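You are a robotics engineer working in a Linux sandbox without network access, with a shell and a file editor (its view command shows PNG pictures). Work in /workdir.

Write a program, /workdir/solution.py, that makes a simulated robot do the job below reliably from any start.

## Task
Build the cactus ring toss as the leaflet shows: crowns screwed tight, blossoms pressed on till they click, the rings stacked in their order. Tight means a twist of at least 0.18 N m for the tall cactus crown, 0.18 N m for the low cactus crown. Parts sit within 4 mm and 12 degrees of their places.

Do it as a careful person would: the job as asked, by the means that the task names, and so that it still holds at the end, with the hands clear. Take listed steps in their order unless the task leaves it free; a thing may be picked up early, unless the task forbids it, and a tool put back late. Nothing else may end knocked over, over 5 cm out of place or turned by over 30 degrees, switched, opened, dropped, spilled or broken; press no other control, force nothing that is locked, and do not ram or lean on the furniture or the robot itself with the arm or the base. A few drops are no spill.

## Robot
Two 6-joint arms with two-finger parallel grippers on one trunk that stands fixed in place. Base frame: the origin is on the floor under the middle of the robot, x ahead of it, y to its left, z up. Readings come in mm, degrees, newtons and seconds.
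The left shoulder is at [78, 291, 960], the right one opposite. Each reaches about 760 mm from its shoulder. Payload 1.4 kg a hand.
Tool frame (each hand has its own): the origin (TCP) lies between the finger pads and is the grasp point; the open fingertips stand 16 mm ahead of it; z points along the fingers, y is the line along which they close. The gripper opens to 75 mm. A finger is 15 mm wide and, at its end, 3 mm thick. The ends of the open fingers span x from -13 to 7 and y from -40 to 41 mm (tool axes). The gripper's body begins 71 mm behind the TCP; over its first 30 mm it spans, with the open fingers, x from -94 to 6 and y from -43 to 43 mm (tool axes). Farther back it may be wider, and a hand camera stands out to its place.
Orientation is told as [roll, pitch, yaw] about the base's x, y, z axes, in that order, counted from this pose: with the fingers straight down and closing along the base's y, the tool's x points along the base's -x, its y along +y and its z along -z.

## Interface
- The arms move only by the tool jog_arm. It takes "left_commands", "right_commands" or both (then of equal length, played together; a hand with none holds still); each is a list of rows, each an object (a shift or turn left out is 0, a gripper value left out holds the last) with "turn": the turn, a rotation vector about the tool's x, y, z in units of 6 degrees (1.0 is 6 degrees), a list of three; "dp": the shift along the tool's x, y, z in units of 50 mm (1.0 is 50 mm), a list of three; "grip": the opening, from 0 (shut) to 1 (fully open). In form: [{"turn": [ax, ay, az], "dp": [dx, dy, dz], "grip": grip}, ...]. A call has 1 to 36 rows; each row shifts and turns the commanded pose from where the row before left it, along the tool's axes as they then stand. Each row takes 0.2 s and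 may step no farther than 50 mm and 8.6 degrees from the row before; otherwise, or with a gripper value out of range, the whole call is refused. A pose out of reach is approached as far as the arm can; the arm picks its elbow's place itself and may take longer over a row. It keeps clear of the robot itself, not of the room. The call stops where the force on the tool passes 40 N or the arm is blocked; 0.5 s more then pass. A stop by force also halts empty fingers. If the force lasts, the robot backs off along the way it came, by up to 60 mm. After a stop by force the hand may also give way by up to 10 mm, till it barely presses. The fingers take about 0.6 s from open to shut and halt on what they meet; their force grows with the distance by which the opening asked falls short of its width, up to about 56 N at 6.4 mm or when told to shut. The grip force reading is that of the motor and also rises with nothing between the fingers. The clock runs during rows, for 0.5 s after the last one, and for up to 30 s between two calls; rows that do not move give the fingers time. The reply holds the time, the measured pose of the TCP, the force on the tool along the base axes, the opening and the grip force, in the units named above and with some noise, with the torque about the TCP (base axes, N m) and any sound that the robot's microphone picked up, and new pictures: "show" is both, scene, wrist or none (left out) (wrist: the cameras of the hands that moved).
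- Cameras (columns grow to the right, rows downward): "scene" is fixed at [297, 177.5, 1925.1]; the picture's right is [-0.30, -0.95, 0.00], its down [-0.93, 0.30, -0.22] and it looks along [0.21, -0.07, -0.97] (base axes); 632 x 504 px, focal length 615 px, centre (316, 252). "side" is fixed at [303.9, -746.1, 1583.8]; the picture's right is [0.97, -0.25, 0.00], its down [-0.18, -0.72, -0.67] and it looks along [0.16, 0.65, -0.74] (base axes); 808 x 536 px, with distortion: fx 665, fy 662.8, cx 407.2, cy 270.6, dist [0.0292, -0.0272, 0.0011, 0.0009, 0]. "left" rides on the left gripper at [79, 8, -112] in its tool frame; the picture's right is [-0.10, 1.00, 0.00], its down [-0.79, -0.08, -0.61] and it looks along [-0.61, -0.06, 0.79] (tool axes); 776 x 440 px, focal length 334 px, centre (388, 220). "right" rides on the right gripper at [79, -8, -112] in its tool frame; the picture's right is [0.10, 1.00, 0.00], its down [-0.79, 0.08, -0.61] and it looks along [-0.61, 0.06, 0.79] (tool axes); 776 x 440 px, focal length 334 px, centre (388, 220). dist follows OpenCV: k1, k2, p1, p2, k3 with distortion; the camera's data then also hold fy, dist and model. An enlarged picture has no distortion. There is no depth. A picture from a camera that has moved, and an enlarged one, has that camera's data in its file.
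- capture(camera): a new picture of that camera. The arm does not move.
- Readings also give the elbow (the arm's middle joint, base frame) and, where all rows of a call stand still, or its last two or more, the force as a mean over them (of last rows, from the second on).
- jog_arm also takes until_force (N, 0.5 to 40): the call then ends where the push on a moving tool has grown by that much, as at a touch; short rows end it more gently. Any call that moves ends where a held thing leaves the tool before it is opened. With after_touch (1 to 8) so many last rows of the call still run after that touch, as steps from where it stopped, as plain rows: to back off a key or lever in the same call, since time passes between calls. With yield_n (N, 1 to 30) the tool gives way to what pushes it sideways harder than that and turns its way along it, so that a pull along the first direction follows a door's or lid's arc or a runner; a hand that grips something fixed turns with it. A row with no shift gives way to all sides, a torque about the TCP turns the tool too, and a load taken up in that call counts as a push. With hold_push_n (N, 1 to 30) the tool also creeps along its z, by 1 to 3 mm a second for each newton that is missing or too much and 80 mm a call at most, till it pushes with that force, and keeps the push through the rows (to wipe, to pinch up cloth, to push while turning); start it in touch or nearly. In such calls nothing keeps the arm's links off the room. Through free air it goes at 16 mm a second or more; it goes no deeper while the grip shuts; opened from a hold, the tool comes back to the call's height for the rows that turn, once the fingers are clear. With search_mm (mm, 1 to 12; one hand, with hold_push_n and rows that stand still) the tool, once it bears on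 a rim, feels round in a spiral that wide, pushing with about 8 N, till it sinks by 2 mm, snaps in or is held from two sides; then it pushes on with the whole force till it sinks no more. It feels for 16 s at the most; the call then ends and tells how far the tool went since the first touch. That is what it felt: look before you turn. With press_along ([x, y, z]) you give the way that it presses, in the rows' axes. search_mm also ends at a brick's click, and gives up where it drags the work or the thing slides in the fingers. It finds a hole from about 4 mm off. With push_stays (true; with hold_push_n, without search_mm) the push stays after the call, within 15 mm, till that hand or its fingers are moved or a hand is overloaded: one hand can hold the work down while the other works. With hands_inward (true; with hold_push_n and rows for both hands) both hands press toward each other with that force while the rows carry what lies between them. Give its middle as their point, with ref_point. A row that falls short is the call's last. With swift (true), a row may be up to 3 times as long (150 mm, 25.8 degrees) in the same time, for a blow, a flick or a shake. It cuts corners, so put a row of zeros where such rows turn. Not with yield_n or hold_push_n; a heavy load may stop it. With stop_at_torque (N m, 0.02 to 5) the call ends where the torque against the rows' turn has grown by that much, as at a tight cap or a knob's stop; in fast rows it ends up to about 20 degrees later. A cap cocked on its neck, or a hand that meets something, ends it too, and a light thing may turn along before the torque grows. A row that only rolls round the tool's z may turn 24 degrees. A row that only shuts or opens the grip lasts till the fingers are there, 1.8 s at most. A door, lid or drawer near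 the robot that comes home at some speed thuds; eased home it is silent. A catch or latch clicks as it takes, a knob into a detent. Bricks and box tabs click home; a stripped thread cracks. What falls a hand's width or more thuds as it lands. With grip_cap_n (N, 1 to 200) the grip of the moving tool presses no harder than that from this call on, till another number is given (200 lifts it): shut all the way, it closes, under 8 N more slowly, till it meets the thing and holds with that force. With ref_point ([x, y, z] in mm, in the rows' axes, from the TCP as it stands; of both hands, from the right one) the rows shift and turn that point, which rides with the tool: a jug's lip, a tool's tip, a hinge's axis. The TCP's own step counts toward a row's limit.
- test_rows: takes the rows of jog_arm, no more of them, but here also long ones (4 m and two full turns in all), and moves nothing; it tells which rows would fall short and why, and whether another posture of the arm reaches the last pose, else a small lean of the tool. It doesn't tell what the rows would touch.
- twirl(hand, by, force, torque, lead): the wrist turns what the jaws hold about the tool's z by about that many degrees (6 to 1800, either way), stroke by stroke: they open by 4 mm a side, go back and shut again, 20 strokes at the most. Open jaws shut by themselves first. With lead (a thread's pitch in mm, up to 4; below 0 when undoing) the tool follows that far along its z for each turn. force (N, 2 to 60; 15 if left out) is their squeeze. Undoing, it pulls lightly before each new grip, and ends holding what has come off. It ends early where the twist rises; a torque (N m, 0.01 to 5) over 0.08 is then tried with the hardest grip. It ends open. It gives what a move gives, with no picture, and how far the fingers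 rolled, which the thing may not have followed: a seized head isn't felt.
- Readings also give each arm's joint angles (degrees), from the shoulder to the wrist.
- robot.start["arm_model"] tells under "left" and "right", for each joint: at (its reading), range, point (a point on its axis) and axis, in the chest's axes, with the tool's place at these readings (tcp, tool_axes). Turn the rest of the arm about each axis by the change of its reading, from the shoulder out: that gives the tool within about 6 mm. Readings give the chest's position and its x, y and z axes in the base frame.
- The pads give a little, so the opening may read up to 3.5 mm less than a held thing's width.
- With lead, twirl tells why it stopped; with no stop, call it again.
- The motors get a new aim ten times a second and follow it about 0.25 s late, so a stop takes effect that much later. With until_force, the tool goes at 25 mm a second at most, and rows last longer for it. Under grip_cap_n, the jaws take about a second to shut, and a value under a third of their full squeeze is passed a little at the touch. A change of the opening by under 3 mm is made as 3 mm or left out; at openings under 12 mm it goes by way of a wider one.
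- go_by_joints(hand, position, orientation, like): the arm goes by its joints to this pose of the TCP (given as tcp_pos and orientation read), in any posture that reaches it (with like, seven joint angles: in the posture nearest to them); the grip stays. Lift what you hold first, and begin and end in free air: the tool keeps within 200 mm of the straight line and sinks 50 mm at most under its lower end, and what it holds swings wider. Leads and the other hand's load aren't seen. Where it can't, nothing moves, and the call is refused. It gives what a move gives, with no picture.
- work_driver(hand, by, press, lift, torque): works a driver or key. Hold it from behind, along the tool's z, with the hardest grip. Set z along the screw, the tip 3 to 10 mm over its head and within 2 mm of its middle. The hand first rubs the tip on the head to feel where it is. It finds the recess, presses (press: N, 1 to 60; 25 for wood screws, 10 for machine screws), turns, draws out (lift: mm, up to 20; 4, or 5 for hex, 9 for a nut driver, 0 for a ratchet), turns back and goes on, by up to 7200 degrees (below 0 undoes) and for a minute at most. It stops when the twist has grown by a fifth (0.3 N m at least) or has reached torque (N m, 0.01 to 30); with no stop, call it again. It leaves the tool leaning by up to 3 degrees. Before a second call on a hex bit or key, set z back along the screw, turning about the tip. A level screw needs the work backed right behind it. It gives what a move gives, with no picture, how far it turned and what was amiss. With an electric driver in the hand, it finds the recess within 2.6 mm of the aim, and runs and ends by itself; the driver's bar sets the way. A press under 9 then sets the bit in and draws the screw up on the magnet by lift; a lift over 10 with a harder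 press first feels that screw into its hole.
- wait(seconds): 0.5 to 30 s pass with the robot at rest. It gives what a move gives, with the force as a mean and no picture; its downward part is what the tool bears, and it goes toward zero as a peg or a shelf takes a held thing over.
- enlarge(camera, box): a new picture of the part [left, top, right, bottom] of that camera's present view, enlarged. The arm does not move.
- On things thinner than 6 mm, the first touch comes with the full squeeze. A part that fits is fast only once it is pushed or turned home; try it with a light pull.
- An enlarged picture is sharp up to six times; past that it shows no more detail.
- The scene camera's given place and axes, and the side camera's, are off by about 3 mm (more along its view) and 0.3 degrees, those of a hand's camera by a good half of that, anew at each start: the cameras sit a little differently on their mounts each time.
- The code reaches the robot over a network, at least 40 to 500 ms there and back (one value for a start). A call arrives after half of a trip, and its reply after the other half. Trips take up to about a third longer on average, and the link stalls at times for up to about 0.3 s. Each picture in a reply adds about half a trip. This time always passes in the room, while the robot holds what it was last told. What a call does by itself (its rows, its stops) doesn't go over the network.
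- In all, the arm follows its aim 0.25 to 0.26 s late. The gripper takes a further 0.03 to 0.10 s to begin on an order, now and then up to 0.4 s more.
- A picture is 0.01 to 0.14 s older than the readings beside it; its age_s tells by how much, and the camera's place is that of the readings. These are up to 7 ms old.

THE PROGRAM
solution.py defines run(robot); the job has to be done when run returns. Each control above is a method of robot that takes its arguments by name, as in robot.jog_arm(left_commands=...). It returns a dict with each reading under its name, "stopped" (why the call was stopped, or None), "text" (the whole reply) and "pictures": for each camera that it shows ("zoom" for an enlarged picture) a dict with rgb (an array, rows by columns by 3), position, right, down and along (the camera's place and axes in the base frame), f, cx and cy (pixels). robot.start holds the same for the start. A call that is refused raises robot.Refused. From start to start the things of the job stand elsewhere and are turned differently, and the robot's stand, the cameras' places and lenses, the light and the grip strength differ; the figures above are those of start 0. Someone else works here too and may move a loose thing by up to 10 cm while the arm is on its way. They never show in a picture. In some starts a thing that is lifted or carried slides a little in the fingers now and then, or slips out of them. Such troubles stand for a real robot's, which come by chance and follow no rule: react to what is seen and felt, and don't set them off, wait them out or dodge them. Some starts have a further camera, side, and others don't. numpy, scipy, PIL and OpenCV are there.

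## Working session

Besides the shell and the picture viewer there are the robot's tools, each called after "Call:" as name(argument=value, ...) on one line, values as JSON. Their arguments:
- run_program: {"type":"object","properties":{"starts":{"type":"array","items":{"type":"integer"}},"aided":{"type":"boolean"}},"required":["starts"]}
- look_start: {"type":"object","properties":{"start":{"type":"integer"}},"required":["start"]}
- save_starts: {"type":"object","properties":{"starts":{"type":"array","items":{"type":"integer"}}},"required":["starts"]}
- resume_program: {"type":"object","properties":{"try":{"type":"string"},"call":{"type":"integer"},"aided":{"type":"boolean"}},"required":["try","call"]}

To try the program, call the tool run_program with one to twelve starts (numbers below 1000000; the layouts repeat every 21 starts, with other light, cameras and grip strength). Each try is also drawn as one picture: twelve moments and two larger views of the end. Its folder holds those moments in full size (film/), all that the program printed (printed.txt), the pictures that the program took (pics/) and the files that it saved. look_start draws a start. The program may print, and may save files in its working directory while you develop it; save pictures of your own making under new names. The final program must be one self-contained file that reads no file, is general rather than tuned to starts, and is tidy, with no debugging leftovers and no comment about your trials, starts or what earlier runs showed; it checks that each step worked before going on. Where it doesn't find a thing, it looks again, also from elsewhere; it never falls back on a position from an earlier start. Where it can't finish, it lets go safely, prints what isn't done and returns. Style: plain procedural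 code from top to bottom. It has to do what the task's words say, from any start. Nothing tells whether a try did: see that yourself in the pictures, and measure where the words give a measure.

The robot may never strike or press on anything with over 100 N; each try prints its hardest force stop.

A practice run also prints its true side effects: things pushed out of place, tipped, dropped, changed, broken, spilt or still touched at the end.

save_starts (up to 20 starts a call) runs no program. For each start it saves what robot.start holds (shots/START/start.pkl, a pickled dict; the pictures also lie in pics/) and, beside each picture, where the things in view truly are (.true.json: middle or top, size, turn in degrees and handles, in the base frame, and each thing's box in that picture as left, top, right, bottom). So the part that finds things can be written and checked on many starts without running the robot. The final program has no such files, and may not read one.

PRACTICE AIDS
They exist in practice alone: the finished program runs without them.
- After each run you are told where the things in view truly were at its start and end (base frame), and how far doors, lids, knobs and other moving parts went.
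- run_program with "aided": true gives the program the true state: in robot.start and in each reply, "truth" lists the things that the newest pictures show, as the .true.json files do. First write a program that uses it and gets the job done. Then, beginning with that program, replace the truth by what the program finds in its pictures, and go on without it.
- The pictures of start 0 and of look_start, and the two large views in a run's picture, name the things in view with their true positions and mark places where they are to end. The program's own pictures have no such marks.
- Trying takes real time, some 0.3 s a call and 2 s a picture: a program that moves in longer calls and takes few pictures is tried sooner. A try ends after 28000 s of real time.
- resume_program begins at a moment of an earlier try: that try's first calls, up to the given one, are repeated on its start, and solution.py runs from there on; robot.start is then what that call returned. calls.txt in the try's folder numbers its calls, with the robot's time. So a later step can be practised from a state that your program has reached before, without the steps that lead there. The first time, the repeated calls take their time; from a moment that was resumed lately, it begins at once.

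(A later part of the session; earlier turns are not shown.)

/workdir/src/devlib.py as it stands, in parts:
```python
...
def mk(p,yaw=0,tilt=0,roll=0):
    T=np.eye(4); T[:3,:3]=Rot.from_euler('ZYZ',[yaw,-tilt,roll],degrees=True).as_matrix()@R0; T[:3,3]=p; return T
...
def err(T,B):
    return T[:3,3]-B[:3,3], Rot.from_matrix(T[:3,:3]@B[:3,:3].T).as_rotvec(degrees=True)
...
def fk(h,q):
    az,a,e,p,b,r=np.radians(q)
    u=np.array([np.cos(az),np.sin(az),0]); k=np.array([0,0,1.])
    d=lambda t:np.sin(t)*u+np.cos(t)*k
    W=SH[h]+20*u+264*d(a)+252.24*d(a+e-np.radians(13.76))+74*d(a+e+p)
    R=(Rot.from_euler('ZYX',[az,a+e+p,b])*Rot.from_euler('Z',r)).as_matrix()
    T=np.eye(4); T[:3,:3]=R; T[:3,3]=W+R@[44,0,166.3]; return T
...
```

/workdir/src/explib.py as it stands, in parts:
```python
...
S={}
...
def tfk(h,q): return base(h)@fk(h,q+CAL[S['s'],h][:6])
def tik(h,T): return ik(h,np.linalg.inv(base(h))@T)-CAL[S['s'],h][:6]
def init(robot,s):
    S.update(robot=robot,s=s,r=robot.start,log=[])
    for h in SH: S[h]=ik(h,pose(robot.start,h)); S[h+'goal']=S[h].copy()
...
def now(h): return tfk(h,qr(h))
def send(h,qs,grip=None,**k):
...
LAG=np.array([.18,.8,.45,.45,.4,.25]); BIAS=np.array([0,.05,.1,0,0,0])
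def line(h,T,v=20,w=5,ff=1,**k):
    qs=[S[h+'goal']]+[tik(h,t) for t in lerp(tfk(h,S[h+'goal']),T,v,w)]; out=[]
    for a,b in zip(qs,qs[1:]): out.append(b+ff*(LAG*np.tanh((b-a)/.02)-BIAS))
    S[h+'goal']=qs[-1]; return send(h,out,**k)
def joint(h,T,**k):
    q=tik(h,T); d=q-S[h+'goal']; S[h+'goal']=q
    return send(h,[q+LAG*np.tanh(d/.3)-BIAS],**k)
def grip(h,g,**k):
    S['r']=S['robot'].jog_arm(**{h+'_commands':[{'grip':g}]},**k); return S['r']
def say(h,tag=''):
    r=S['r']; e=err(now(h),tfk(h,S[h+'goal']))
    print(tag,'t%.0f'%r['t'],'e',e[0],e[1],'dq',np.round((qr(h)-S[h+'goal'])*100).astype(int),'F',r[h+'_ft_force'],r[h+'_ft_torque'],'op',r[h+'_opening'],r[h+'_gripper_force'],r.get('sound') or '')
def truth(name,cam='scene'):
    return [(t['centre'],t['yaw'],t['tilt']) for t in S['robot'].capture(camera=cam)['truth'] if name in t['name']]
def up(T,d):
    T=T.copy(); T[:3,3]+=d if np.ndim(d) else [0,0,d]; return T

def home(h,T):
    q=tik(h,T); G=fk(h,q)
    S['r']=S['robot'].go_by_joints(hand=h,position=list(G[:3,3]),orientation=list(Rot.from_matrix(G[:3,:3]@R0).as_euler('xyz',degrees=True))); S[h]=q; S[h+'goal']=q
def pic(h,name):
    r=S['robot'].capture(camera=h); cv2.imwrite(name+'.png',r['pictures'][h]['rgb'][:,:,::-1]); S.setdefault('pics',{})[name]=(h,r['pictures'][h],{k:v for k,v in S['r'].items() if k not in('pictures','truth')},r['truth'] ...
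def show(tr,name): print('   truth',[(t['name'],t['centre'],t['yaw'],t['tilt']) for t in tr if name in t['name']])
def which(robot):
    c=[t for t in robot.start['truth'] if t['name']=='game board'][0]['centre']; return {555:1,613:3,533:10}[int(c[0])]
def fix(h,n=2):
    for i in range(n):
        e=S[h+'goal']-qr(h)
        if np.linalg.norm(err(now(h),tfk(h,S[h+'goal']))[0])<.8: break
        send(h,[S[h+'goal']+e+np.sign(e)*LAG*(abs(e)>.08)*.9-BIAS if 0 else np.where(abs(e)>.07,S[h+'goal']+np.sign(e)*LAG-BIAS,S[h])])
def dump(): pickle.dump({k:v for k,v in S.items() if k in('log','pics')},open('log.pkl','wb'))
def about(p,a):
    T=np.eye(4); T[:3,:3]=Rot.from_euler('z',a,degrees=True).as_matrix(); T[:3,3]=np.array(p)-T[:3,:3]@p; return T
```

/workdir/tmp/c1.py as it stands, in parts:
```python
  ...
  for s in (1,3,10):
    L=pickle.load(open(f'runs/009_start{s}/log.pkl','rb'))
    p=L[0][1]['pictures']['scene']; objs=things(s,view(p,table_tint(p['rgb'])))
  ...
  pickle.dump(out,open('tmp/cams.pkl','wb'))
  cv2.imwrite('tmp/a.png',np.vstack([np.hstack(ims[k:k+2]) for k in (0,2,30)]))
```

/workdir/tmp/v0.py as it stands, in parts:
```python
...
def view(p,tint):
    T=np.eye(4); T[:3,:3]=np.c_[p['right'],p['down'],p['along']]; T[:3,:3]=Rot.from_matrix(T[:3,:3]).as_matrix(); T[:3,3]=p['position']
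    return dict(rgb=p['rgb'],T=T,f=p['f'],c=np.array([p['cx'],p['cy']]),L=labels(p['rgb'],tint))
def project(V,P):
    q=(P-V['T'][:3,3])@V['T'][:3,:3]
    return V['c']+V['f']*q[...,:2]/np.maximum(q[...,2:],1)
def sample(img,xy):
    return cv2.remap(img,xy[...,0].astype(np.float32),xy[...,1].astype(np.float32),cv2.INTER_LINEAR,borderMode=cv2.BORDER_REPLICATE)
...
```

Call:
run_program(starts=[1,3,10], aided=true)

```text
start 1: the program ran to its end; ended at 35 s after 31 calls; force stops 0; side effects: none; picture: runs/011_start1/film.png
truly, at the start (base frame, mm): game board middle [555.0, 30.0, 795.0], turned -90.0 degrees; long trunk piece middle [438.0, 193.0, 740.0], turned 58.0 degrees; cactus arm middle [702.0, 291.0, 734.0], turned -30.0 degrees; short trunk piece middle [330.0, -116.0, 731.0], turned 122.0 degrees; cactus arm middle [628.0, 395.0, 750.0], turned -67.0 degrees; long trunk piece middle [382.0, -17.0, 740.0], turned -86.0 degrees; cactus arm middle [540.0, 294.0, 746.0], turned -82.0 degrees; barrel cactus middle [294.0, 133.0, 752.0], turned -156.0 degrees; toss ring middle [425.0, -145.0, 725.0], turned -36.0 degrees; toss ring middle [443.0, -285.0, 725.0], turned 12.0 degrees; toss ring middle [592.0, -229.0, 725.0], turned 6.0 degrees; toss ring middle [696.0, -366.0, 725.0], turned 1.0 degrees; tall cactus crown middle [322.0, 249.0, 737.0], turned -63.0 degrees; cactus blossom middle [331.0, 15.0, 727.0], turned 121.0 degrees; low cactus crown middle [397.0, 56.0, 737.0], turned -15.0 degrees; cactus blossom middle [297.0, -33.0, 727.0], turned -16.0 degrees
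truly, at the end (base frame, mm): game board middle [555.0, 30.0, 795.0], turned -90.0 degrees; long trunk piece middle [555.0, 135.0, 764.0], turned 90.0 degrees; cactus arm middle [702.0, 291.0, 734.0], turned -30.0 degrees; short trunk piece middle [330.0, -116.0, 731.0], turned 122.0 degrees; cactus arm middle [628.0, 395.0, 750.0], turned -67.0 degrees; long trunk piece middle [382.0, -17.0, 740.0], turned -86.0 degrees; cactus arm middle [540.0, 294.0, 746.0], turned -82.0 degrees; barrel cactus middle [294.0, 133.0, 752.0], turned -156.0 degrees; toss ring middle [425.0, -145.0, 725.0], turned -36.0 degrees; toss ring middle [443.0, -285.0, 725.0], turned 12.0 degrees; toss ring middle [592.0, -229.0, 725.0], turned 6.0 degrees; toss ring middle [696.0, -366.0, 725.0], turned 1.0 degrees; tall cactus crown middle [322.0, 249.0, 737.0], turned -63.0 degrees; cactus blossom middle [331.0, 15.0, 727.0], turned 121.0 degrees; low cactus crown middle [397.0, 56.0, 737.0], turned -15.0 degrees; cactus blossom middle [297.0, -33.0, 727.0], turned -16.0 degrees
. ] [0.  0.1 0.1] dq [-10  -9  14  -4 -10 -19] F [3.2, 0.5, -1.7] [0.04, 0.02, 0.0] op 56.0 0.1 
gripped t13 e [-1.7 -1.1 -0.2] [-0.1  0.2  0.1] dq [-18 -11  26  -9  -3 -32] F [2.3, -0.4, -0.1] [0.01, 0.01, 0.0] op 32.8 13.5 
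lift t14 e [-0.2  0.   0.5] [-0.   0.1 -0.1] dq [ 2 -9 -8 27  8  9] F [-1.5, -1.7, -1.9] [0.01, -0.09, 0.05] op 32.8 14.0 
   truth [('long trunk piece', [437.0, 192.0, 802.0], 58.0, 0), ('long trunk piece', [382.0, -17.0, 740.0], -86.0, 0)]
over t20 e [-0.5  0.5 -0.6] [ 0.1  0.2 -0. ] dq [ 2  1  4 12  0  5] F [2.6, -0.2, 1.3] [0.03, 0.08, -0.03] op 32.8 13.4 
fix t22 e [-0.1  0.3 -0.6] [0.  0.2 0. ] dq [  4  10 -11  17   5  -2] F [-4.7, 2.0, -0.3] [0.01, -0.02, -0.02] op 32.8 13.4 
   truth [('long trunk piece', [552.0, 136.0, 899.0], 90.0, 0), ('long trunk piece', [382.0, -17.0, 740.0], -86.0, 0)]
z0 t23 e [-1.2  0.5  0.4] [ 0.1  0.2 -0. ] dq [  0 -19  13  23  -1   3] F [0.2, 0.6, 0.4] [0.06, 0.06, -0.02] op 32.8 13.1 
z-6 t24 e [0.4 0.2 1. ] [-0.1 -0.1  0. ] dq [  5 -10  -1  -2   3   1] F [-0.6, 0.9, 1.2] [0.0, 0.07, -0.01] op 32.8 13.7 
z-12 t25 e [0.  0.  1.7] [ 0.  -0.1 -0. ] dq [ -1 -20  -2   9  -4   4] F [1.3, -0.4, 1.6] [0.01, 0.06, -0.02] op 32.8 14.4 
z-18 t26 e [ 1.  -0.3  2.1] [-0.1 -0.3  0. ] dq [  0 -15 -11  -8  -2  -1] F [4.1, -1.4, 1.7] [0.03, 0.12, 0.0] op 32.8 13.3 
z-24 t28 e [2.2 0.3 3.3] [-0.2 -0.7  0.1] dq [  9 -29   6 -50  -6   1] F [-3.6, 1.2, 2.2] [-0.01, 0.0, -0.03] op 32.8 14.0 
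z-30 t29 e [ 1.8 -0.6  2.7] [-0.2 -0.6  0. ] dq [ -1 -20   0 -43  -5   1] F [-0.2, 0.5, 1.5] [0.01, 0.12, -0.03] op 32.8 13.4 
z-36 t30 e [ 2.  -0.6  3. ] [-0.2 -0.8  0. ] dq [ -1 -31  21 -73  -7   2] F [1.6, 0.7, 3.0] [-0.05, 0.05, -0.01] op 32.8 13.1 
z-46 t31 e [ 1.8 -0.5  2.9] [-0.1 -0.5  0. ] dq [  1 -18 -13 -21  -3   1] F [0.5, -0.5, 1.8] [0.03, 0.12, -0.02] op 32.8 14.0 
   truth [('long trunk piece', [555.0, 135.0, 848.0], 90.0, 1), ('long trunk piece', [382.0, -17.0, 740.0], -86.0, 0)]
open t33 e [0.1 0.1 0.7] [-0.1 -0.2  0. ] dq [  2 -17  24 -30   0   0] F [-0.1, 0.5, 0.7] [0.04, -0.01, -0.04] op 44.8 0.1 
llow a turn about the tool's z of: [120.0, -110.0]
chest position: [-0.1, -0.0, 960.0]
chest axes: [[1.0, 0.0, 0.0], [0.0, 1.0, 0.0], [0.0, 0.0, 1.0]]
   truth [('long trunk piece', [555.0, 135.0, 764.0], 90.0, 0), ('long trunk piece', [382.0, -17.0, 740.0], -86.0, 0)]
   truth [('long trunk piece', [555.0, 135.0, 764.0], 90.0, 0), ('long trunk piece', [382.0, -17.0, 740.0], -86.0, 0)]
[([555.0, 30.0, 795.0], -90.0, 0)]

start 3: the program ran to its end; ended at 25 s after 21 calls; force stops 0; side effects: none; picture: runs/011_start3/film.png
truly, at the start (base frame, mm): game board middle [613.0, 40.0, 795.0], turned -96.0 degrees; long trunk piece middle [457.0, 105.0, 740.0], turned 102.0 degrees; cactus arm middle [665.0, 290.0, 746.0], turned 71.0 degrees; short trunk piece middle [476.0, -75.0, 731.0], turned -152.0 degrees; cactus arm middle [321.0, 281.0, 734.0], turned 49.0 degrees; long trunk piece middle [361.0, 38.0, 740.0], turned 152.0 degrees; cactus arm middle [723.0, 348.0, 746.0], turned -67.0 degrees; barrel cactus middle [378.0, 114.0, 752.0], turned -114.0 degrees; toss ring middle [431.0, -315.0, 725.0], turned -17.0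 degrees; toss ring middle [550.0, -263.0, 725.0], turned 159.0 degrees; toss ring middle [469.0, -152.0, 725.0], turned -69.0 degrees; toss ring middle [653.0, -404.0, 725.0], turned 85.0 degrees; tall cactus crown middle [374.0, -162.0, 737.0], turned -36.0 degrees; cactus blossom middle [353.0, -43.0, 727.0], turned -129.0 degrees; low cactus crown middle [459.0, 34.0, 737.0], turned -18.0 degrees; cactus blossom middle [481.0, 187.0, 727.0], turned 92.0 degrees
truly, at the end (base frame, mm): game board middle [613.0, 40.0, 795.0], turned -96.0 degrees; long trunk piece middle [457.0, 105.0, 740.0], turned 102.0 degrees; cactus arm middle [665.0, 290.0, 746.0], turned 71.0 degrees; short trunk piece middle [476.0, -75.0, 731.0], turned -152.0 degrees; cactus arm middle [321.0, 281.0, 734.0], turned 49.0 degrees; long trunk piece middle [361.0, 38.0, 740.0], turned 152.0 degrees; cactus arm middle [723.0, 348.0, 746.0], turned -67.0 degrees; barrel cactus middle [378.0, 114.0, 752.0], turned -114.0 degrees; toss ring middle [431.0, -315.0, 725.0], turned -17.0 degrees; toss ring middle [550.0, -263.0, 725.0], turned 159.0 degrees; toss ring middle [469.0, -152.0, 725.0], turned -69.0 degrees; toss ring middle [653.0, -404.0, 725.0], turned 85.0 degrees; tall cactus crown middle [374.0, -162.0, 737.0], turned -36.0 degrees; cactus blossom middle [353.0, -43.0, 727.0], turned -129.0 degrees; low cactus crown middle [459.0, 34.0, 737.0], turned -18.0 degrees; cactus blossom middle [481.0, 187.0, 727.0], turned 92.0 degrees
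cam 850 t10 e [ 0.7 -0.5  1.8] [-0.2 -0.1 -0.2] dq [  2 -22 -17  39  26 -13] F [0.7, 0.1, -0.8] [0.02, -0.01, 0.0] op 0.0 46.4 
[640.7 479.5 851.8] [515.3 449.8 804.5]
cam 844 t11 e [ 0.2 -0.3  1.6] [-0.2  0.  -0.1] dq [  3 -28  -7  46  17 -15] F [-3.7, -2.0, 2.8] [0.0, 0.08, 0.05] op 0.0 45.4 
[640.2 479.7 845.6] [514.7 449.8 798.5]
cam 838 t12 e [-0.1 -0.4  0.4] [-0.2  0.  -0.1] dq [  3 -15   3  22  17 -15] F [-1.8, -1.2, 2.1] [-0.03, 0.06, -0.02] op 0.0 46.0 
[639.9 479.6 838.4] [514.4 449.7 791.3]
cam 832 t13 e [-0.1 -1.5 -1.4] [-0.3  0.3 -0.2] dq [ -8   1  -6  46  16 -14] F [-6.1, -1.5, 2.8] [0.0, -0.01, -0.01] op 0.0 46.0 
[639.9 478.5 830.6] [514.2 448.7 784.1]
cam 826 t14 e [ 0.2 -1.2  0.1] [-0.2  0.1 -0.1] dq [ -9 -12  -4  37   5 -16] F [-1.9, -1.2, 1.3] [-0.04, 0.05, 0.0] op 0.0 45.7 
[640.2 478.8 826.1] [514.7 448.9 779.2]
cam 820 t15 e [-0.7 -0.3 -1. ] [-0.3  0.3 -0.1] dq [  5 -11   4  48  19 -13] F [-3.0, -0.8, 1.6] [-0.01, 0.02, 0.03] op 0.0 45.8 
[639.3 479.7 819. ] [513.6 449.7 772.6]
cam 814 t16 e [ 0.4 -0.1  0. ] [-0.2  0.  -0.1] dq [  4  -1 -14  26  18 -14] F [-2.1, -0.8, 1.3] [0.0, 0.07, 0.03] op 0.0 45.8 
[640.4 479.9 814. ] [514.9 450.  766.9]
cam 808 t17 e [-0.5 -0.7 -0.9] [-0.3  0.1 -0.2] dq [  3  -2   8  14  27 -14] F [-2.5, -1.8, 1.9] [-0.01, 0.03, 0.03] op 0.0 45.6 
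[639.5 479.3 807.1] [514.  449.5 760.2]
cam 802 t18 e [-0.1  0.4 -0.7] [-0.2  0.1 -0.1] dq [ 12   4 -13  30  26 -11] F [-5.4, -1.6, 4.6] [-0.04, 0.0, 0.02] op 0.0 46.4 
[639.9 480.4 801.3] [514.4 450.5 754.4]
cam 796 t19 e [ 0.7 -0.2 -0.4] [-0.3  0.2 -0.2] dq [  5   0 -33  64  29 -12] F [-3.7, 0.0, 2.3] [-0.04, 0.09, -0.01] op 0.0 46.0 
[640.7 479.8 795.6] [515.1 450.1 749. ]
cam 790 t20 e [-0.  -0.8 -0.9] [-0.3  0.1 -0.2] dq [  1   4  -5  22  25 -14] F [-3.3, -1.3, 1.8] [-0.05, 0.06, -0.02] op 0.0 46.0 
[640.  479.2 789.1] [514.4 449.5 742.2]
cam 784 t21 e [ 1.3 -0.5  4.8] [-0.1 -0.1 -0.2] dq [  0 -69  -3  62  24 -13] F [-4.3, -1.1, 4.5] [-0.15, 0.5, -0.04] op 0.0 46.1 
[641.3 479.5 788.8] [516.  449.9 741.2]
cam 778 t22 e [ 2.4  0.1 10.6] [-0.1 -0.4 -0.2] dq [   3 -149    9  100   28  -13] F [-7.4, -1.2, 9.9] [-0.42, 1.33, 0.01] op 0.0 45.7 
[642.4 480.1 788.6] [517.3 450.6 740.4]

start 10: the program ran to its end; ended at 51 s after 36 calls; force stops 0; side effects: none; picture: runs/011_start10/film.png
truly, at the start (base frame, mm): game board middle [533.0, 18.0, 795.0], turned -90.0 degrees; long trunk piece middle [374.0, -28.0, 740.0], turned 89.0 degrees; cactus arm middle [622.0, 298.0, 734.0], turned 77.0 degrees; short trunk piece middle [296.0, 268.0, 731.0], turned 91.0 degrees; cactus arm middle [475.0, 273.0, 763.0], turned -90.0 degrees; long trunk piece middle [245.0, -268.0, 740.0], turned 5.0 degrees; cactus arm middle [424.0, 467.0, 734.0], turned -19.0 degrees; barrel cactus middle [553.0, 390.0, 752.0], turned 159.0 degrees; toss ring middle [493.0, -228.0, 725.0], turned -171.0 degrees; toss ring middle [367.0, -256.0, 725.0], turned -29.0 degrees; toss ring middle [555.0, -415.0, 725.0], turned -94.0 degrees; toss ring middle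 [375.0, -355.0, 725.0], turned -56.0 degrees; tall cactus crown middle [360.0, -171.0, 737.0], turned 84.0 degrees; cactus blossom middle [393.0, 160.0, 727.0], turned -103.0 degrees; low cactus crown middle [260.0, -19.0, 737.0], turned -104.0 degrees; cactus blossom middle [430.0, 48.0, 727.0], turned -98.0 degrees
truly, at the end (base frame, mm): game board middle [502.0, -11.0, 795.0], turned -99.0 degrees; long trunk piece middle [374.0, -28.0, 740.0], turned 89.0 degrees; cactus arm middle [642.0, 302.0, 734.0], turned 95.0 degrees; short trunk piece middle [296.0, 268.0, 731.0], turned 91.0 degrees; cactus arm middle [512.0, 273.0, 763.0], turned -89.0 degrees; long trunk piece middle [245.0, -268.0, 740.0], turned 5.0 degrees; cactus arm middle [424.0, 467.0, 734.0], turned -19.0 degrees; barrel cactus middle [553.0, 390.0, 752.0], turned 159.0 degrees; toss ring middle [493.0, -228.0, 725.0], turned -171.0 degrees; toss ring middle [367.0, -256.0, 725.0], turned -29.0 degrees; toss ring middle [555.0, -415.0, 725.0], turned -94.0 degrees; toss ring middle [375.0, -355.0, 725.0], turned -56.0 degrees; tall cactus crown middle [360.0, -171.0, 737.0], turned 84.0 degrees; cactus blossom middle [393.0, 160.0, 727.0], turned -103.0 degrees; low cactus crown middle [260.0, -19.0, 737.0], turned -104.0 degrees; cactus blossom middle [430.0, 48.0, 727.0], turned -98.0 degrees
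low t10 e [ 0.3  0.2 16. ] [ 0.2  0.1 -0. ] dq [  -4 -233  -55  300  -21   -2] F [-2.9, -0.3, 12.2] [0.01, -0.17, 0.02] op 0.0 37.1 
rack t12 e [-7.3  1.3 16.5] [0.4 2.1 0.1] dq [   7 -198  -74  485  -28   -1] F [-6.1, -1.4, 11.2] [0.07, -0.25, 0.02] op 0.0 37.4 
rack t13 e [-14.9   1.1  16.8] [0.4 3.8 0.1] dq [   0 -181  -56  621  -26   -7] F [-5.6, 0.4, 10.2] [0.05, -0.18, -0.01] op 0.0 36.9 
rack t14 e [-22.4   1.1  17.1] [0.4 5.2 0.1] dq [   0 -187    4  707  -18   -7] F [-6.1, 0.0, 9.6] [0.03, -0.16, 0.04] op 0.0 36.7 
rack t16 e [-21.5   1.2  17.1] [0.4 5.1 0.2] dq [   3 -177  -14  705  -18  -14] F [-5.7, 0.0, 9.7] [0.05, -0.08, 0.05] op 0.0 36.7 
rack t17 e [-18.2   0.9  16.7] [0.4 4.3 0.2] dq [  -1 -180  -15  628  -23  -18] F [-4.4, 0.7, 8.4] [0.02, -0.11, 0.07] op 0.0 36.7 
rack t18 e [-19.1   0.6  16.7] [0.4 4.5 0.2] dq [  -6 -175  -11  639  -22  -23] F [-8.6, -0.7, 10.4] [0.0, -0.18, 0.05] op 0.0 37.0 
rack t19 e [-16.5   0.4  16.4] [0.4 3.8 0.2] dq [  -8 -181   -4  569  -26  -26] F [-7.0, -1.7, 7.9] [0.02, -0.19, 0.05] op 0.0 36.6 
peg t36 e [-0.2 -0.4 -0.6] [-0.4 -0.2  0. ] dq [ 13   2  12 -14  46 -14] F [-0.4, 0.2, 2.1] [0.0, 0.11, -0.02] op 9.5 50.7 
drag t38 e [7.3 3.2 0.3] [ 0.4 -1.4 -0.1] dq [  10   66  -78 -128   23    8] F [6.0, 3.6, -1.9] [-0.17, -0.01, -0.07] op 9.5 51.6 
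drag t39 e [8.8 6.4 0.6] [ 0.9 -2.   0.1] dq [  31   66  -51 -236    5   25] F [9.4, 5.3, -5.7] [-0.17, 0.09, -0.12] op 9.5 51.1 
drag t40 e [8.  9.2 0. ] [ 1.  -1.9  0.2] dq [  62   84  -72 -223    0   52] F [4.8, 4.4, -4.0] [-0.21, -0.09, -0.09] op 9.5 50.9 
drag t42 e [ 6.9 10.6  0.3] [ 1.  -1.9  0.6] dq [  81   70  -52 -229  -13   35] F [6.4, 3.4, -3.4] [-0.25, -0.09, -0.1] op 9.5 50.8 
drag t43 e [ 6.3 10.8  0.1] [ 1.1 -1.7  0.7] dq [  82   70  -47 -224  -29   29] F [5.5, 5.3, -4.1] [-0.27, -0.16, -0.11] op 9.5 50.9 
drag t44 e [ 5.9 10.4  0.3] [ 1.2 -1.7  0.8] dq [  73   59  -31 -228  -55   22] F [7.4, 5.7, -5.4] [-0.14, 0.03, -0.03] op 9.5 51.0 
drag t46 e [ 5.7 10.4  0.2] [ 1.2 -1.5  0.8] dq [  76   65  -47 -198  -55   25] F [5.1, 4.8, -3.0] [-0.22, -0.08, -0.06] op 9.5 51.0 
drag t47 e [ 5.1 10.3  0.3] [ 1.2 -1.4  0.9] dq [  77   58  -41 -187  -61   19] F [5.1, 5.2, -4.1] [-0.25, -0.17, -0.03] op 9.7 51.2 
[([502.0, -10.0, 795.0], -99.0, 0)]
[([502.0, -11.0, 795.0], -99.0, 0)]
```

```bash
cd /workdir
cat > tmp/mont.py <<'EOF'
import sys,cv2,numpy as np
cols=int(sys.argv[1]); sc=float(sys.argv[2]); ims=[]
for f in sys.argv[3:]:
    im=cv2.imread(f); im=cv2.resize(im,None,fx=sc,fy=sc,interpolation=cv2.INTER_AREA); cv2.putText(im,f.split('/')[-1][:-4],(3,14),0,.5,(0,255,255),1); ims.append(im)
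H=max(i.shape[0] for i in ims); W=max(i.shape[1] for i in ims)
ims=[cv2.copyMakeBorder(i,0,H-i.shape[0],0,W-i.shape[1],0) for i in ims]
while len(ims)%cols: ims.append(0*ims[0])
cv2.imwrite('tmp/a.png',np.vstack([np.hstack(ims[i:i+cols]) for i in range(0,len(ims),cols)]))
EOF
python tmp/mont.py 2 1 runs/011_start1/a[0235].png
```

```text
(no output)
```

View /workdir/tmp/a.png

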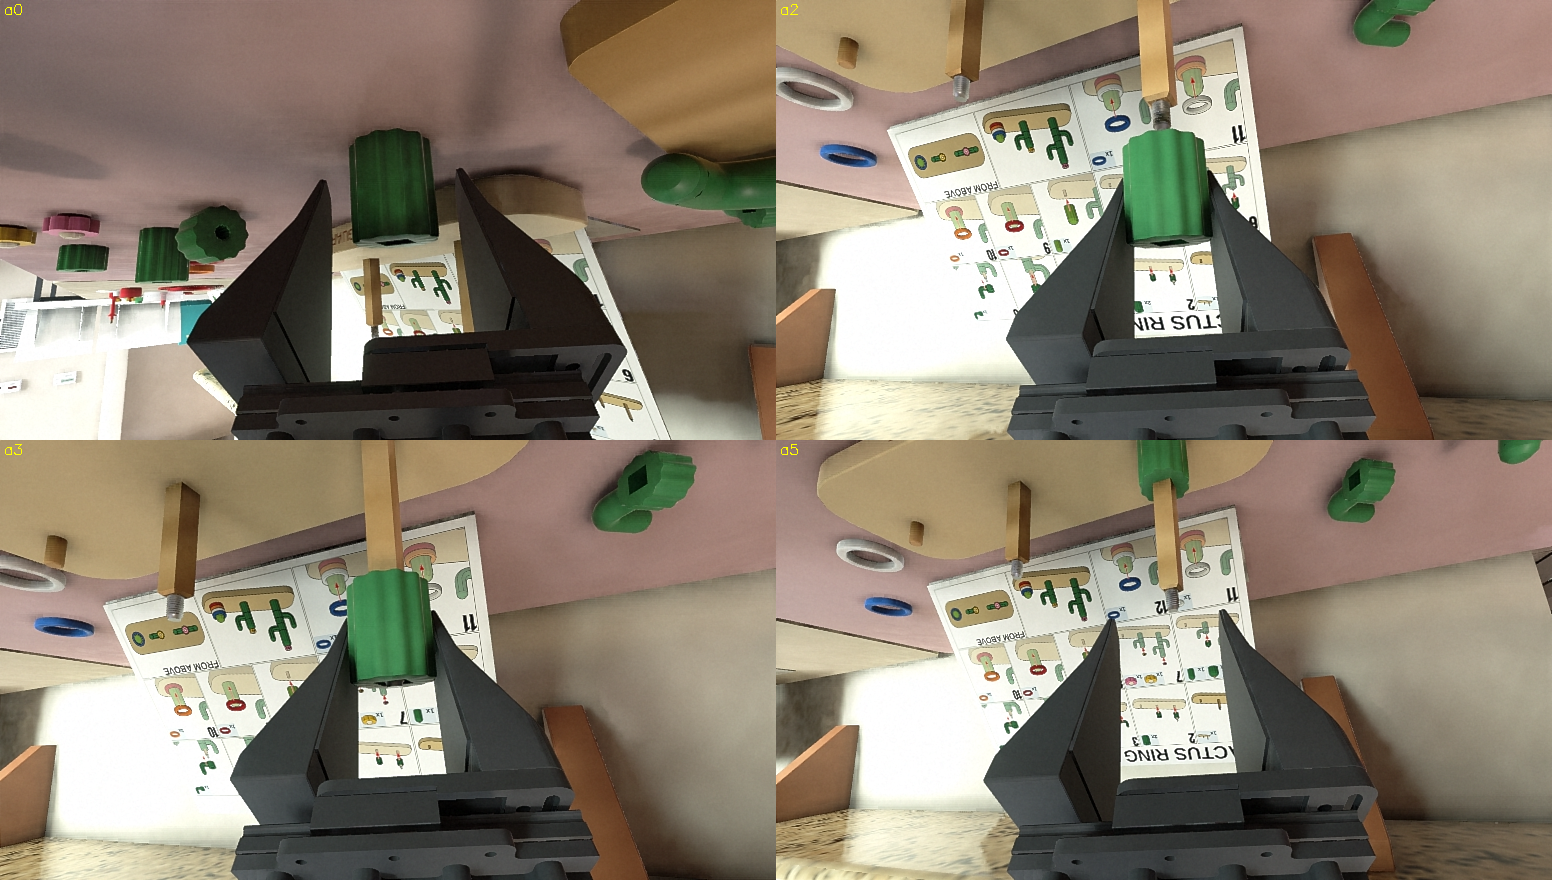

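```bash
cd /workdir && cat > tmp/top.py <<'EOF'
import sys,pickle,cv2,numpy as np
sys.path.insert(0,'tmp'); from v0 import *
ims=[]
for s in (1,3,10):
    L=pickle.load(open(f'runs/009_start{s}/log.pkl','rb')); p=L[0][1]['pictures']['scene']; V=view(p,np.zeros(2))
    X,Y=np.meshgrid(np.arange(800,199,-1.),np.arange(500,-451,-1.),indexing='ij')
    im=sample(p['rgb'],project(V,np.stack([X,Y,X*0+735],-1)))[:,:,::-1].copy()
    for x in range(300,800,100): cv2.putText(im,str(x),(0,800-x),0,.5,(0,0,0),1)
    for y in range(-400,500,100): cv2.putText(im,'|'+str(y),(500-y,595),0,.5,(255,255,255),1)
    ims.append(im)
cv2.imwrite('tmp/a.png',np.vstack(ims)[:,:,:])
EOF
python tmp/top.py; python - <<'EOF'
import cv2
im=cv2.imread('/workdir/tmp/a.png'); cv2.imwrite('/workdir/tmp/a.png',cv2.resize(im,None,fx=.85,fy=.85,interpolation=cv2.INTER_AREA))
EOF
```

```text
(no output)
```

View /workdir/tmp/a.png

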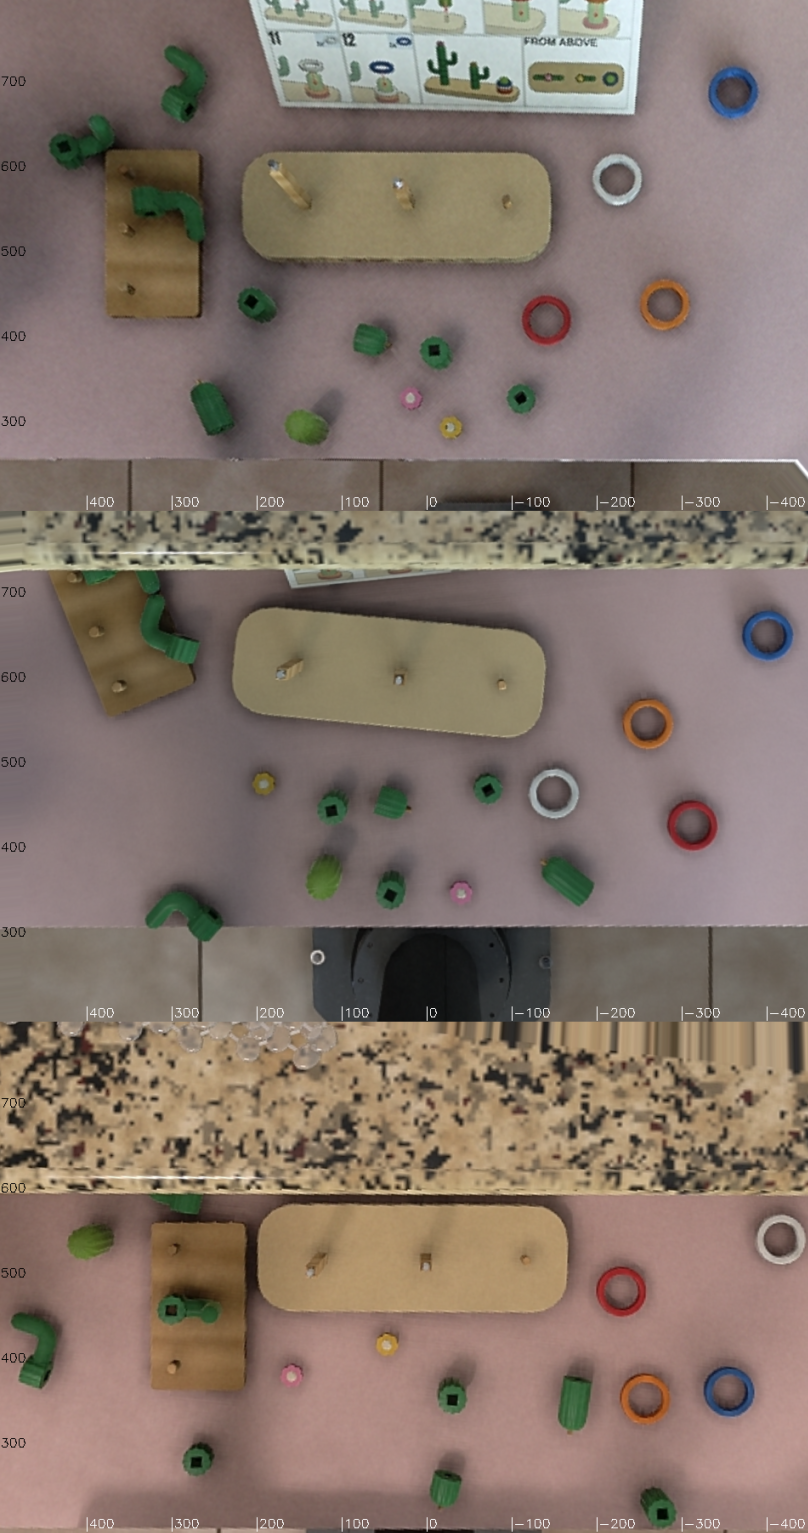

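```bash
cd /workdir && cat >> src/explib.py <<'EOF'
import builtins
def print(*a): builtins.print(*a,file=open('log.txt','a'))
def frame(p,z,x):
    z=np.array(z,float); x=np.array(x,float); T=np.eye(4); T[:3,:3]=np.c_[x,np.cross(z,x),z]; T[:3,3]=p; return T
def dirv(a): return np.array([np.cos(np.radians(a)),np.sin(np.radians(a)),0])
def arc(h,p,a,dz=0,w=4,ff=1,**k):
    A=tfk(h,S[h+'goal']); n=int(np.ceil(abs(a)/w))
    qs=[S[h+'goal']]+[tik(h,up(about(p,a*i/n)@A,dz*i/n)) for i in range(1,n+1)]
    S[h+'goal']=qs[-1]; return send(h,[b+ff*(LAG*np.tanh((b-a)/.05)-BIAS) for a,b in zip(qs,qs[1:])],**k)
def push(h,F,tq=(0,0,0)):
    q=S[h+'goal']; T=fk(h,q); J=np.array([np.r_[err(fk(h,q+e*.01),T)[0]/1000/np.radians(.01),err(fk(h,q+e*.01),T)[1]/.01] for e in np.eye(6)])
    return J@np.r_[F,tq]/KJ
EOF
cat > tmp/k6.py <<'EOF'
import sys; sys.path.insert(0,'src')
from devlib import *
import glob
np.set_printoptions(precision=3)
for f in sorted(glob.glob(sys.argv[1]+'*/log.pkl')):
    L=pickle.load(open(f,'rb'))['log']; X=[];Y=[]
    for h,c,q,F,t in L:
        T=fk(h,q); J=np.array([np.r_[err(fk(h,q+e*.01),T)[0]/1000/np.radians(.01),err(fk(h,q+e*.01),T)[1]/.01] for e in np.eye(6)])
        X.append(q-c); Y.append(J@np.r_[F,t])
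    X=np.array(X);Y=np.array(Y)
    P=np.array([np.polyfit(X[:,j],Y[:,j],1) for j in range(6)]); print(f,len(L),'K',P[:,0],'c',P[:,1],'res',(Y-X*P[:,0]-P[:,1]).std(0),'rng',X.std(0))
EOF
python tmp/k6.py runs/011
```

```text
runs/011_start1/log.pkl 20 K [ 2.138  0.677  2.088 -0.329 -0.097  0.361] c [-0.012 -0.057  0.067  0.05  -0.04   0.003] res [0.263 0.616 0.606 0.695 0.132 0.035] rng [0.095 0.696 0.47  0.428 0.299 0.184]
runs/011_start10/log.pkl 24 K [ 1.131  0.623  1.744  0.401 -0.007  0.099] c [-0.042 -0.313  0.194 -0.348 -0.018 -0.015] res [0.327 0.613 0.86  0.643 0.149 0.041] rng [0.428 1.791 0.599 3.074 0.267 0.389]
runs/011_start3/log.pkl 16 K [-0.472  1.483  1.218 -0.344  0.002  0.134] c [-0.021  0.351 -0.283  0.158  0.012  0.005] res [0.356 0.474 0.321 0.225 0.093 0.025] rng [0.078 0.61  0.411 0.443 0.096 0.06 ]
```

```bash
cd /workdir && cat >> src/explib.py <<'EOF'
KJ=np.array([1.4,1.4,1.4,.26,.175,.175])
EOF
cat > exp/e6.py <<'EOF'
def run(robot):
    s=which(robot); init(robot,s); h='left'
    home('right',mk([200,-560,1020],-50,0)); home(h,mk([350,250,1000],0,10))
    try: {1:one,3:three,10:ten}[s](robot)
    finally: dump()
def lying(h,c,a,L,hz,tau):
    u=dirv(a); C=frame(np.array(c)-u*L/2,u,[0,0,1]); G=mk(C[:3,3]+u*hz+[0,0,4],a,tau-90)
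    joint(h,up(G,150),grip=.75); line(h,up(G,30)); line(h,G,v=5); fix(h); say(h,'at'); pic(h,'g0')
    grip(h,0,grip_cap_n=20); say(h,'gripped'); M=np.linalg.inv(now(h))@C
    line(h,up(G,150)); show(pic(h,'g1'),'crown'); return M
def place(M,p,yaw,tau):
    G=mk([0,0,0],yaw,tau); G[:3,3]=p-(G@M)[:3,3]; return G
def one(robot):
    h='left'; M=lying(h,[322,249,737],27,65,32,60); p=np.array([555,135.3,870])
    P=place(M,p,-18+25,60); joint(h,up(P,[-120,0,60])); line(h,up(P,30)); line(h,up(P,6),v=5); fix(h); say(h,'over'); show(pic(h,'a0'),'tall')
    for z in (0,-4,-8,-12): line(h,up(P,z),v=2); say(h,'z%d'%z)
    show(pic(h,'a1'),'tall')
    for k in range(12):
        z=(now(h)@M)[2,3]; print('stroke',k,'bottom z',z)
        for j in range(2): arc(h,p,-28); say(h,' turn')
        print(S['r']['text'].split('\n')[0][:100],[l for l in S['r']['text'].split('\n') if 'sound' in l or 'hear' in l])
        grip(h,.62); tr=pic(h,'s%d'%k); show(tr,'tall'); show(tr,'board')
        arc(h,p,56,w=7); fix(h); say(h,' back'); grip(h,0,grip_cap_n=20); say(h,' grip')
    grip(h,.7); line(h,up(P,[-60,0,50]))
def three(robot):
    h='left'; M=lying(h,[459,34,737],-108,41,20,50); p=np.array([450,330,720.])
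    P=place(M,p,0,50); joint(h,up(P,120)); line(h,up(P,25)); line(h,up(P,1),v=4); say(h,'down'); grip(h,.75); line(h,up(P,[-30,0,100])); tr=pic(h,'b0'); show(tr,'low')
    c=np.array([t for t in tr if 'low' in t['name']][0]['centre'])
    G=mk([481,187,738],-15,30); joint(h,up(G,110),grip=.6); line(h,up(G,25)); line(h,G,v=4); fix(h); say(h,'at'); pic(h,'b1'); grip(h,0,grip_cap_n=40); say(h,'gripped')
    line(h,up(G,70)); tr=pic(h,'b2'); show(tr,'bloss')
    P=mk([c[0],c[1],761+18],5,30); line(h,up(P,30)); line(h,up(P,5),v=4); fix(h); say(h,'over'); tr=pic(h,'b3'); show(tr,'bloss'); show(tr,'low')
    for z in (0,-3,-6): line(h,up(P,z),v=2); say(h,'z%d'%z)
    for F in (2,4,6,9,12,16,20,25,30):
        send(h,[S[h+'goal']+push(h,[0,0,-F])]); say(h,'F%d'%F); print([l for l in S['r']['text'].split('\n') if not l.startswith(('left','right','chest','t:'))])
        if F in (6,16,30): tr=pic(h,'f%d'%F); show(tr,'bloss'); show(tr,'low')
    send(h,[S[h+'goal']]); grip(h,.6); line(h,up(P,[-20,0,50])); tr=pic(h,'b4'); show(tr,'bloss'); show(tr,'low')
def ten(robot):
    home('left',mk([200,560,1020],50,0))
    h='right'; G=mk([533,-112,765],20,30); joint(h,up(G,150),grip=.5); line(h,up(G,30)); line(h,G,v=5); grip(h,0); say(h,'peg')
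    for i in range(1,5): line(h,up(G,[0,-30*i,0]),v=6); say(h,'drag')
    grip(h,.5); line(h,up(G,[0,-120,100])); print(truth('board'))
EOF
cat src/devlib.py src/explib.py exp/e6.py > solution.py
```

```text
(no output)
```

Call:
run_program(starts=[1,3,10], aided=true)

```text
start 1: the program ran to its end; ended at 187 s after 115 calls; force stops 0; side effects: none; picture: runs/012_start1/film.png
truly, at the start (base frame, mm): game board middle [555.0, 30.0, 795.0], turned -90.0 degrees; long trunk piece middle [438.0, 193.0, 740.0], turned 58.0 degrees; cactus arm middle [702.0, 291.0, 734.0], turned -30.0 degrees; short trunk piece middle [330.0, -116.0, 731.0], turned 122.0 degrees; cactus arm middle [628.0, 395.0, 750.0], turned -67.0 degrees; long trunk piece middle [382.0, -17.0, 740.0], turned -86.0 degrees; cactus arm middle [540.0, 294.0, 746.0], turned -82.0 degrees; barrel cactus middle [294.0, 133.0, 752.0], turned -156.0 degrees; toss ring middle [425.0, -145.0, 725.0], turned -36.0 degrees; toss ring middle [443.0, -285.0, 725.0], turned 12.0 degrees; toss ring middle [592.0, -229.0, 725.0], turned 6.0 degrees; toss ring middle [696.0, -366.0, 725.0], turned 1.0 degrees; tall cactus crown middle [322.0, 249.0, 737.0], turned -63.0 degrees; cactus blossom middle [331.0, 15.0, 727.0], turned 121.0 degrees; low cactus crown middle [397.0, 56.0, 737.0], turned -15.0 degrees; cactus blossom middle [297.0, -33.0, 727.0], turned -16.0 degrees
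truly, at the end (base frame, mm): game board middle [555.0, 30.0, 795.0], turned -90.0 degrees; long trunk piece middle [438.0, 193.0, 740.0], turned 58.0 degrees; cactus arm middle [702.0, 291.0, 734.0], turned -30.0 degrees; short trunk piece middle [330.0, -116.0, 731.0], turned 122.0 degrees; cactus arm middle [628.0, 395.0, 750.0], turned -67.0 degrees; long trunk piece middle [382.0, -17.0, 740.0], turned -86.0 degrees; cactus arm middle [540.0, 294.0, 746.0], turned -82.0 degrees; barrel cactus middle [294.0, 133.0, 752.0], turned -156.0 degrees; toss ring middle [425.0, -145.0, 725.0], turned -36.0 degrees; toss ring middle [443.0, -285.0, 725.0], turned 12.0 degrees; toss ring middle [592.0, -229.0, 725.0], turned 6.0 degrees; toss ring middle [696.0, -366.0, 725.0], turned 1.0 degrees; tall cactus crown middle [576.0, 97.0, 768.0], turned -101.0 degrees; cactus blossom middle [331.0, 15.0, 727.0], turned 121.0 degrees; low cactus crown middle [397.0, 56.0, 737.0], turned -15.0 degrees; cactus blossom middle [297.0, -33.0, 727.0], turned -16.0 degrees

start 3: the program ran to its end; ended at 58 s after 50 calls; force stops 0; side effects: none; picture: runs/012_start3/film.png
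truly, at the start (base frame, mm): game board middle [613.0, 40.0, 795.0], turned -96.0 degrees; long trunk piece middle [457.0, 105.0, 740.0], turned 102.0 degrees; cactus arm middle [665.0, 290.0, 746.0], turned 71.0 degrees; short trunk piece middle [476.0, -75.0, 731.0], turned -152.0 degrees; cactus arm middle [321.0, 281.0, 734.0], turned 49.0 degrees; long trunk piece middle [361.0, 38.0, 740.0], turned 152.0 degrees; cactus arm middle [723.0, 348.0, 746.0], turned -67.0 degrees; barrel cactus middle [378.0, 114.0, 752.0], turned -114.0 degrees; toss ring middle [431.0, -315.0, 725.0], turned -17.0 degrees; toss ring middle [550.0, -263.0, 725.0], turned 159.0 degrees; toss ring middle [469.0, -152.0, 725.0], turned -69.0 degrees; toss ring middle [653.0, -404.0, 725.0], turned 85.0 degrees; tall cactus crown middle [374.0, -162.0, 737.0], turned -36.0 degrees; cactus blossom middle [353.0, -43.0, 727.0], turned -129.0 degrees; low cactus crown middle [459.0, 34.0, 737.0], turned -18.0 degrees; cactus blossom middle [481.0, 187.0, 727.0], turned 92.0 degrees
truly, at the end (base frame, mm): game board middle [613.0, 40.0, 795.0], turned -96.0 degrees; long trunk piece middle [457.0, 105.0, 740.0], turned 102.0 degrees; cactus arm middle [665.0, 290.0, 746.0], turned 71.0 degrees; short trunk piece middle [476.0, -75.0, 731.0], turned -152.0 degrees; cactus arm middle [321.0, 281.0, 734.0], turned 49.0 degrees; long trunk piece middle [361.0, 38.0, 740.0], turned 152.0 degrees; cactus arm middle [723.0, 348.0, 746.0], turned -67.0 degrees; barrel cactus middle [378.0, 114.0, 752.0], turned -114.0 degrees; toss ring middle [431.0, -315.0, 725.0], turned -17.0 degrees; toss ring middle [550.0, -263.0, 725.0], turned 159.0 degrees; toss ring middle [469.0, -152.0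, 725.0], turned -69.0 degrees; toss ring middle [653.0, -404.0, 725.0], turned 85.0 degrees; tall cactus crown middle [374.0, -162.0, 737.0], turned -36.0 degrees; cactus blossom middle [353.0, -43.0, 727.0], turned -129.0 degrees; low cactus crown middle [459.0, 34.0, 737.0], turned -18.0 degrees; cactus blossom middle [481.0, 187.0, 727.0], turned 92.0 degrees

start 10: the program ran to its end; ended at 26 s after 14 calls; force stops 0; side effects: none; picture: runs/012_start10/film.png
truly, at the start (base frame, mm): game board middle [533.0, 18.0, 795.0], turned -90.0 degrees; long trunk piece middle [374.0, -28.0, 740.0], turned 89.0 degrees; cactus arm middle [622.0, 298.0, 734.0], turned 77.0 degrees; short trunk piece middle [296.0, 268.0, 731.0], turned 91.0 degrees; cactus arm middle [475.0, 273.0, 763.0], turned -90.0 degrees; long trunk piece middle [245.0, -268.0, 740.0], turned 5.0 degrees; cactus arm middle [424.0, 467.0, 734.0], turned -19.0 degrees; barrel cactus middle [553.0, 390.0, 752.0], turned 159.0 degrees; toss ring middle [493.0, -228.0, 725.0], turned -171.0 degrees; toss ring middle [367.0, -256.0, 725.0], turned -29.0 degrees; toss ring middle [555.0, -415.0, 725.0], turned -94.0 degrees; toss ring middle [375.0, -355.0, 725.0], turned -56.0 degrees; tall cactus crown middle [360.0, -171.0, 737.0], turned 84.0 degrees; cactus blossom middle [393.0, 160.0, 727.0], turned -103.0 degrees; low cactus crown middle [260.0, -19.0, 737.0], turned -104.0 degrees; cactus blossom middle [430.0, 48.0, 727.0], turned -98.0 degrees
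truly, at the end (base frame, mm): game board middle [529.0, -77.0, 795.0], turned -87.0 degrees; long trunk piece middle [374.0, -28.0, 740.0], turned 89.0 degrees; cactus arm middle [622.0, 298.0, 734.0], turned 77.0 degrees; short trunk piece middle [296.0, 268.0, 731.0], turned 91.0 degrees; cactus arm middle [475.0, 273.0, 763.0], turned -90.0 degrees; long trunk piece middle [245.0, -268.0, 740.0], turned 5.0 degrees; cactus arm middle [424.0, 467.0, 734.0], turned -19.0 degrees; barrel cactus middle [553.0, 390.0, 752.0], turned 159.0 degrees; toss ring middle [480.0, -278.0, 725.0], turned 180.0 degrees; toss ring middle [367.0, -256.0, 725.0], turned -29.0 degrees; toss ring middle [555.0, -415.0, 725.0], turned -94.0 degrees; toss ring middle [375.0, -355.0, 725.0], turned -56.0 degrees; tall cactus crown middle [360.0, -171.0, 737.0], turned 84.0 degrees; cactus blossom middle [393.0, 160.0, 727.0], turned -103.0 degrees; low cactus crown middle [260.0, -19.0, 737.0], turned -104.0 degrees; cactus blossom middle [430.0, 48.0, 727.0], turned -98.0 degrees
```

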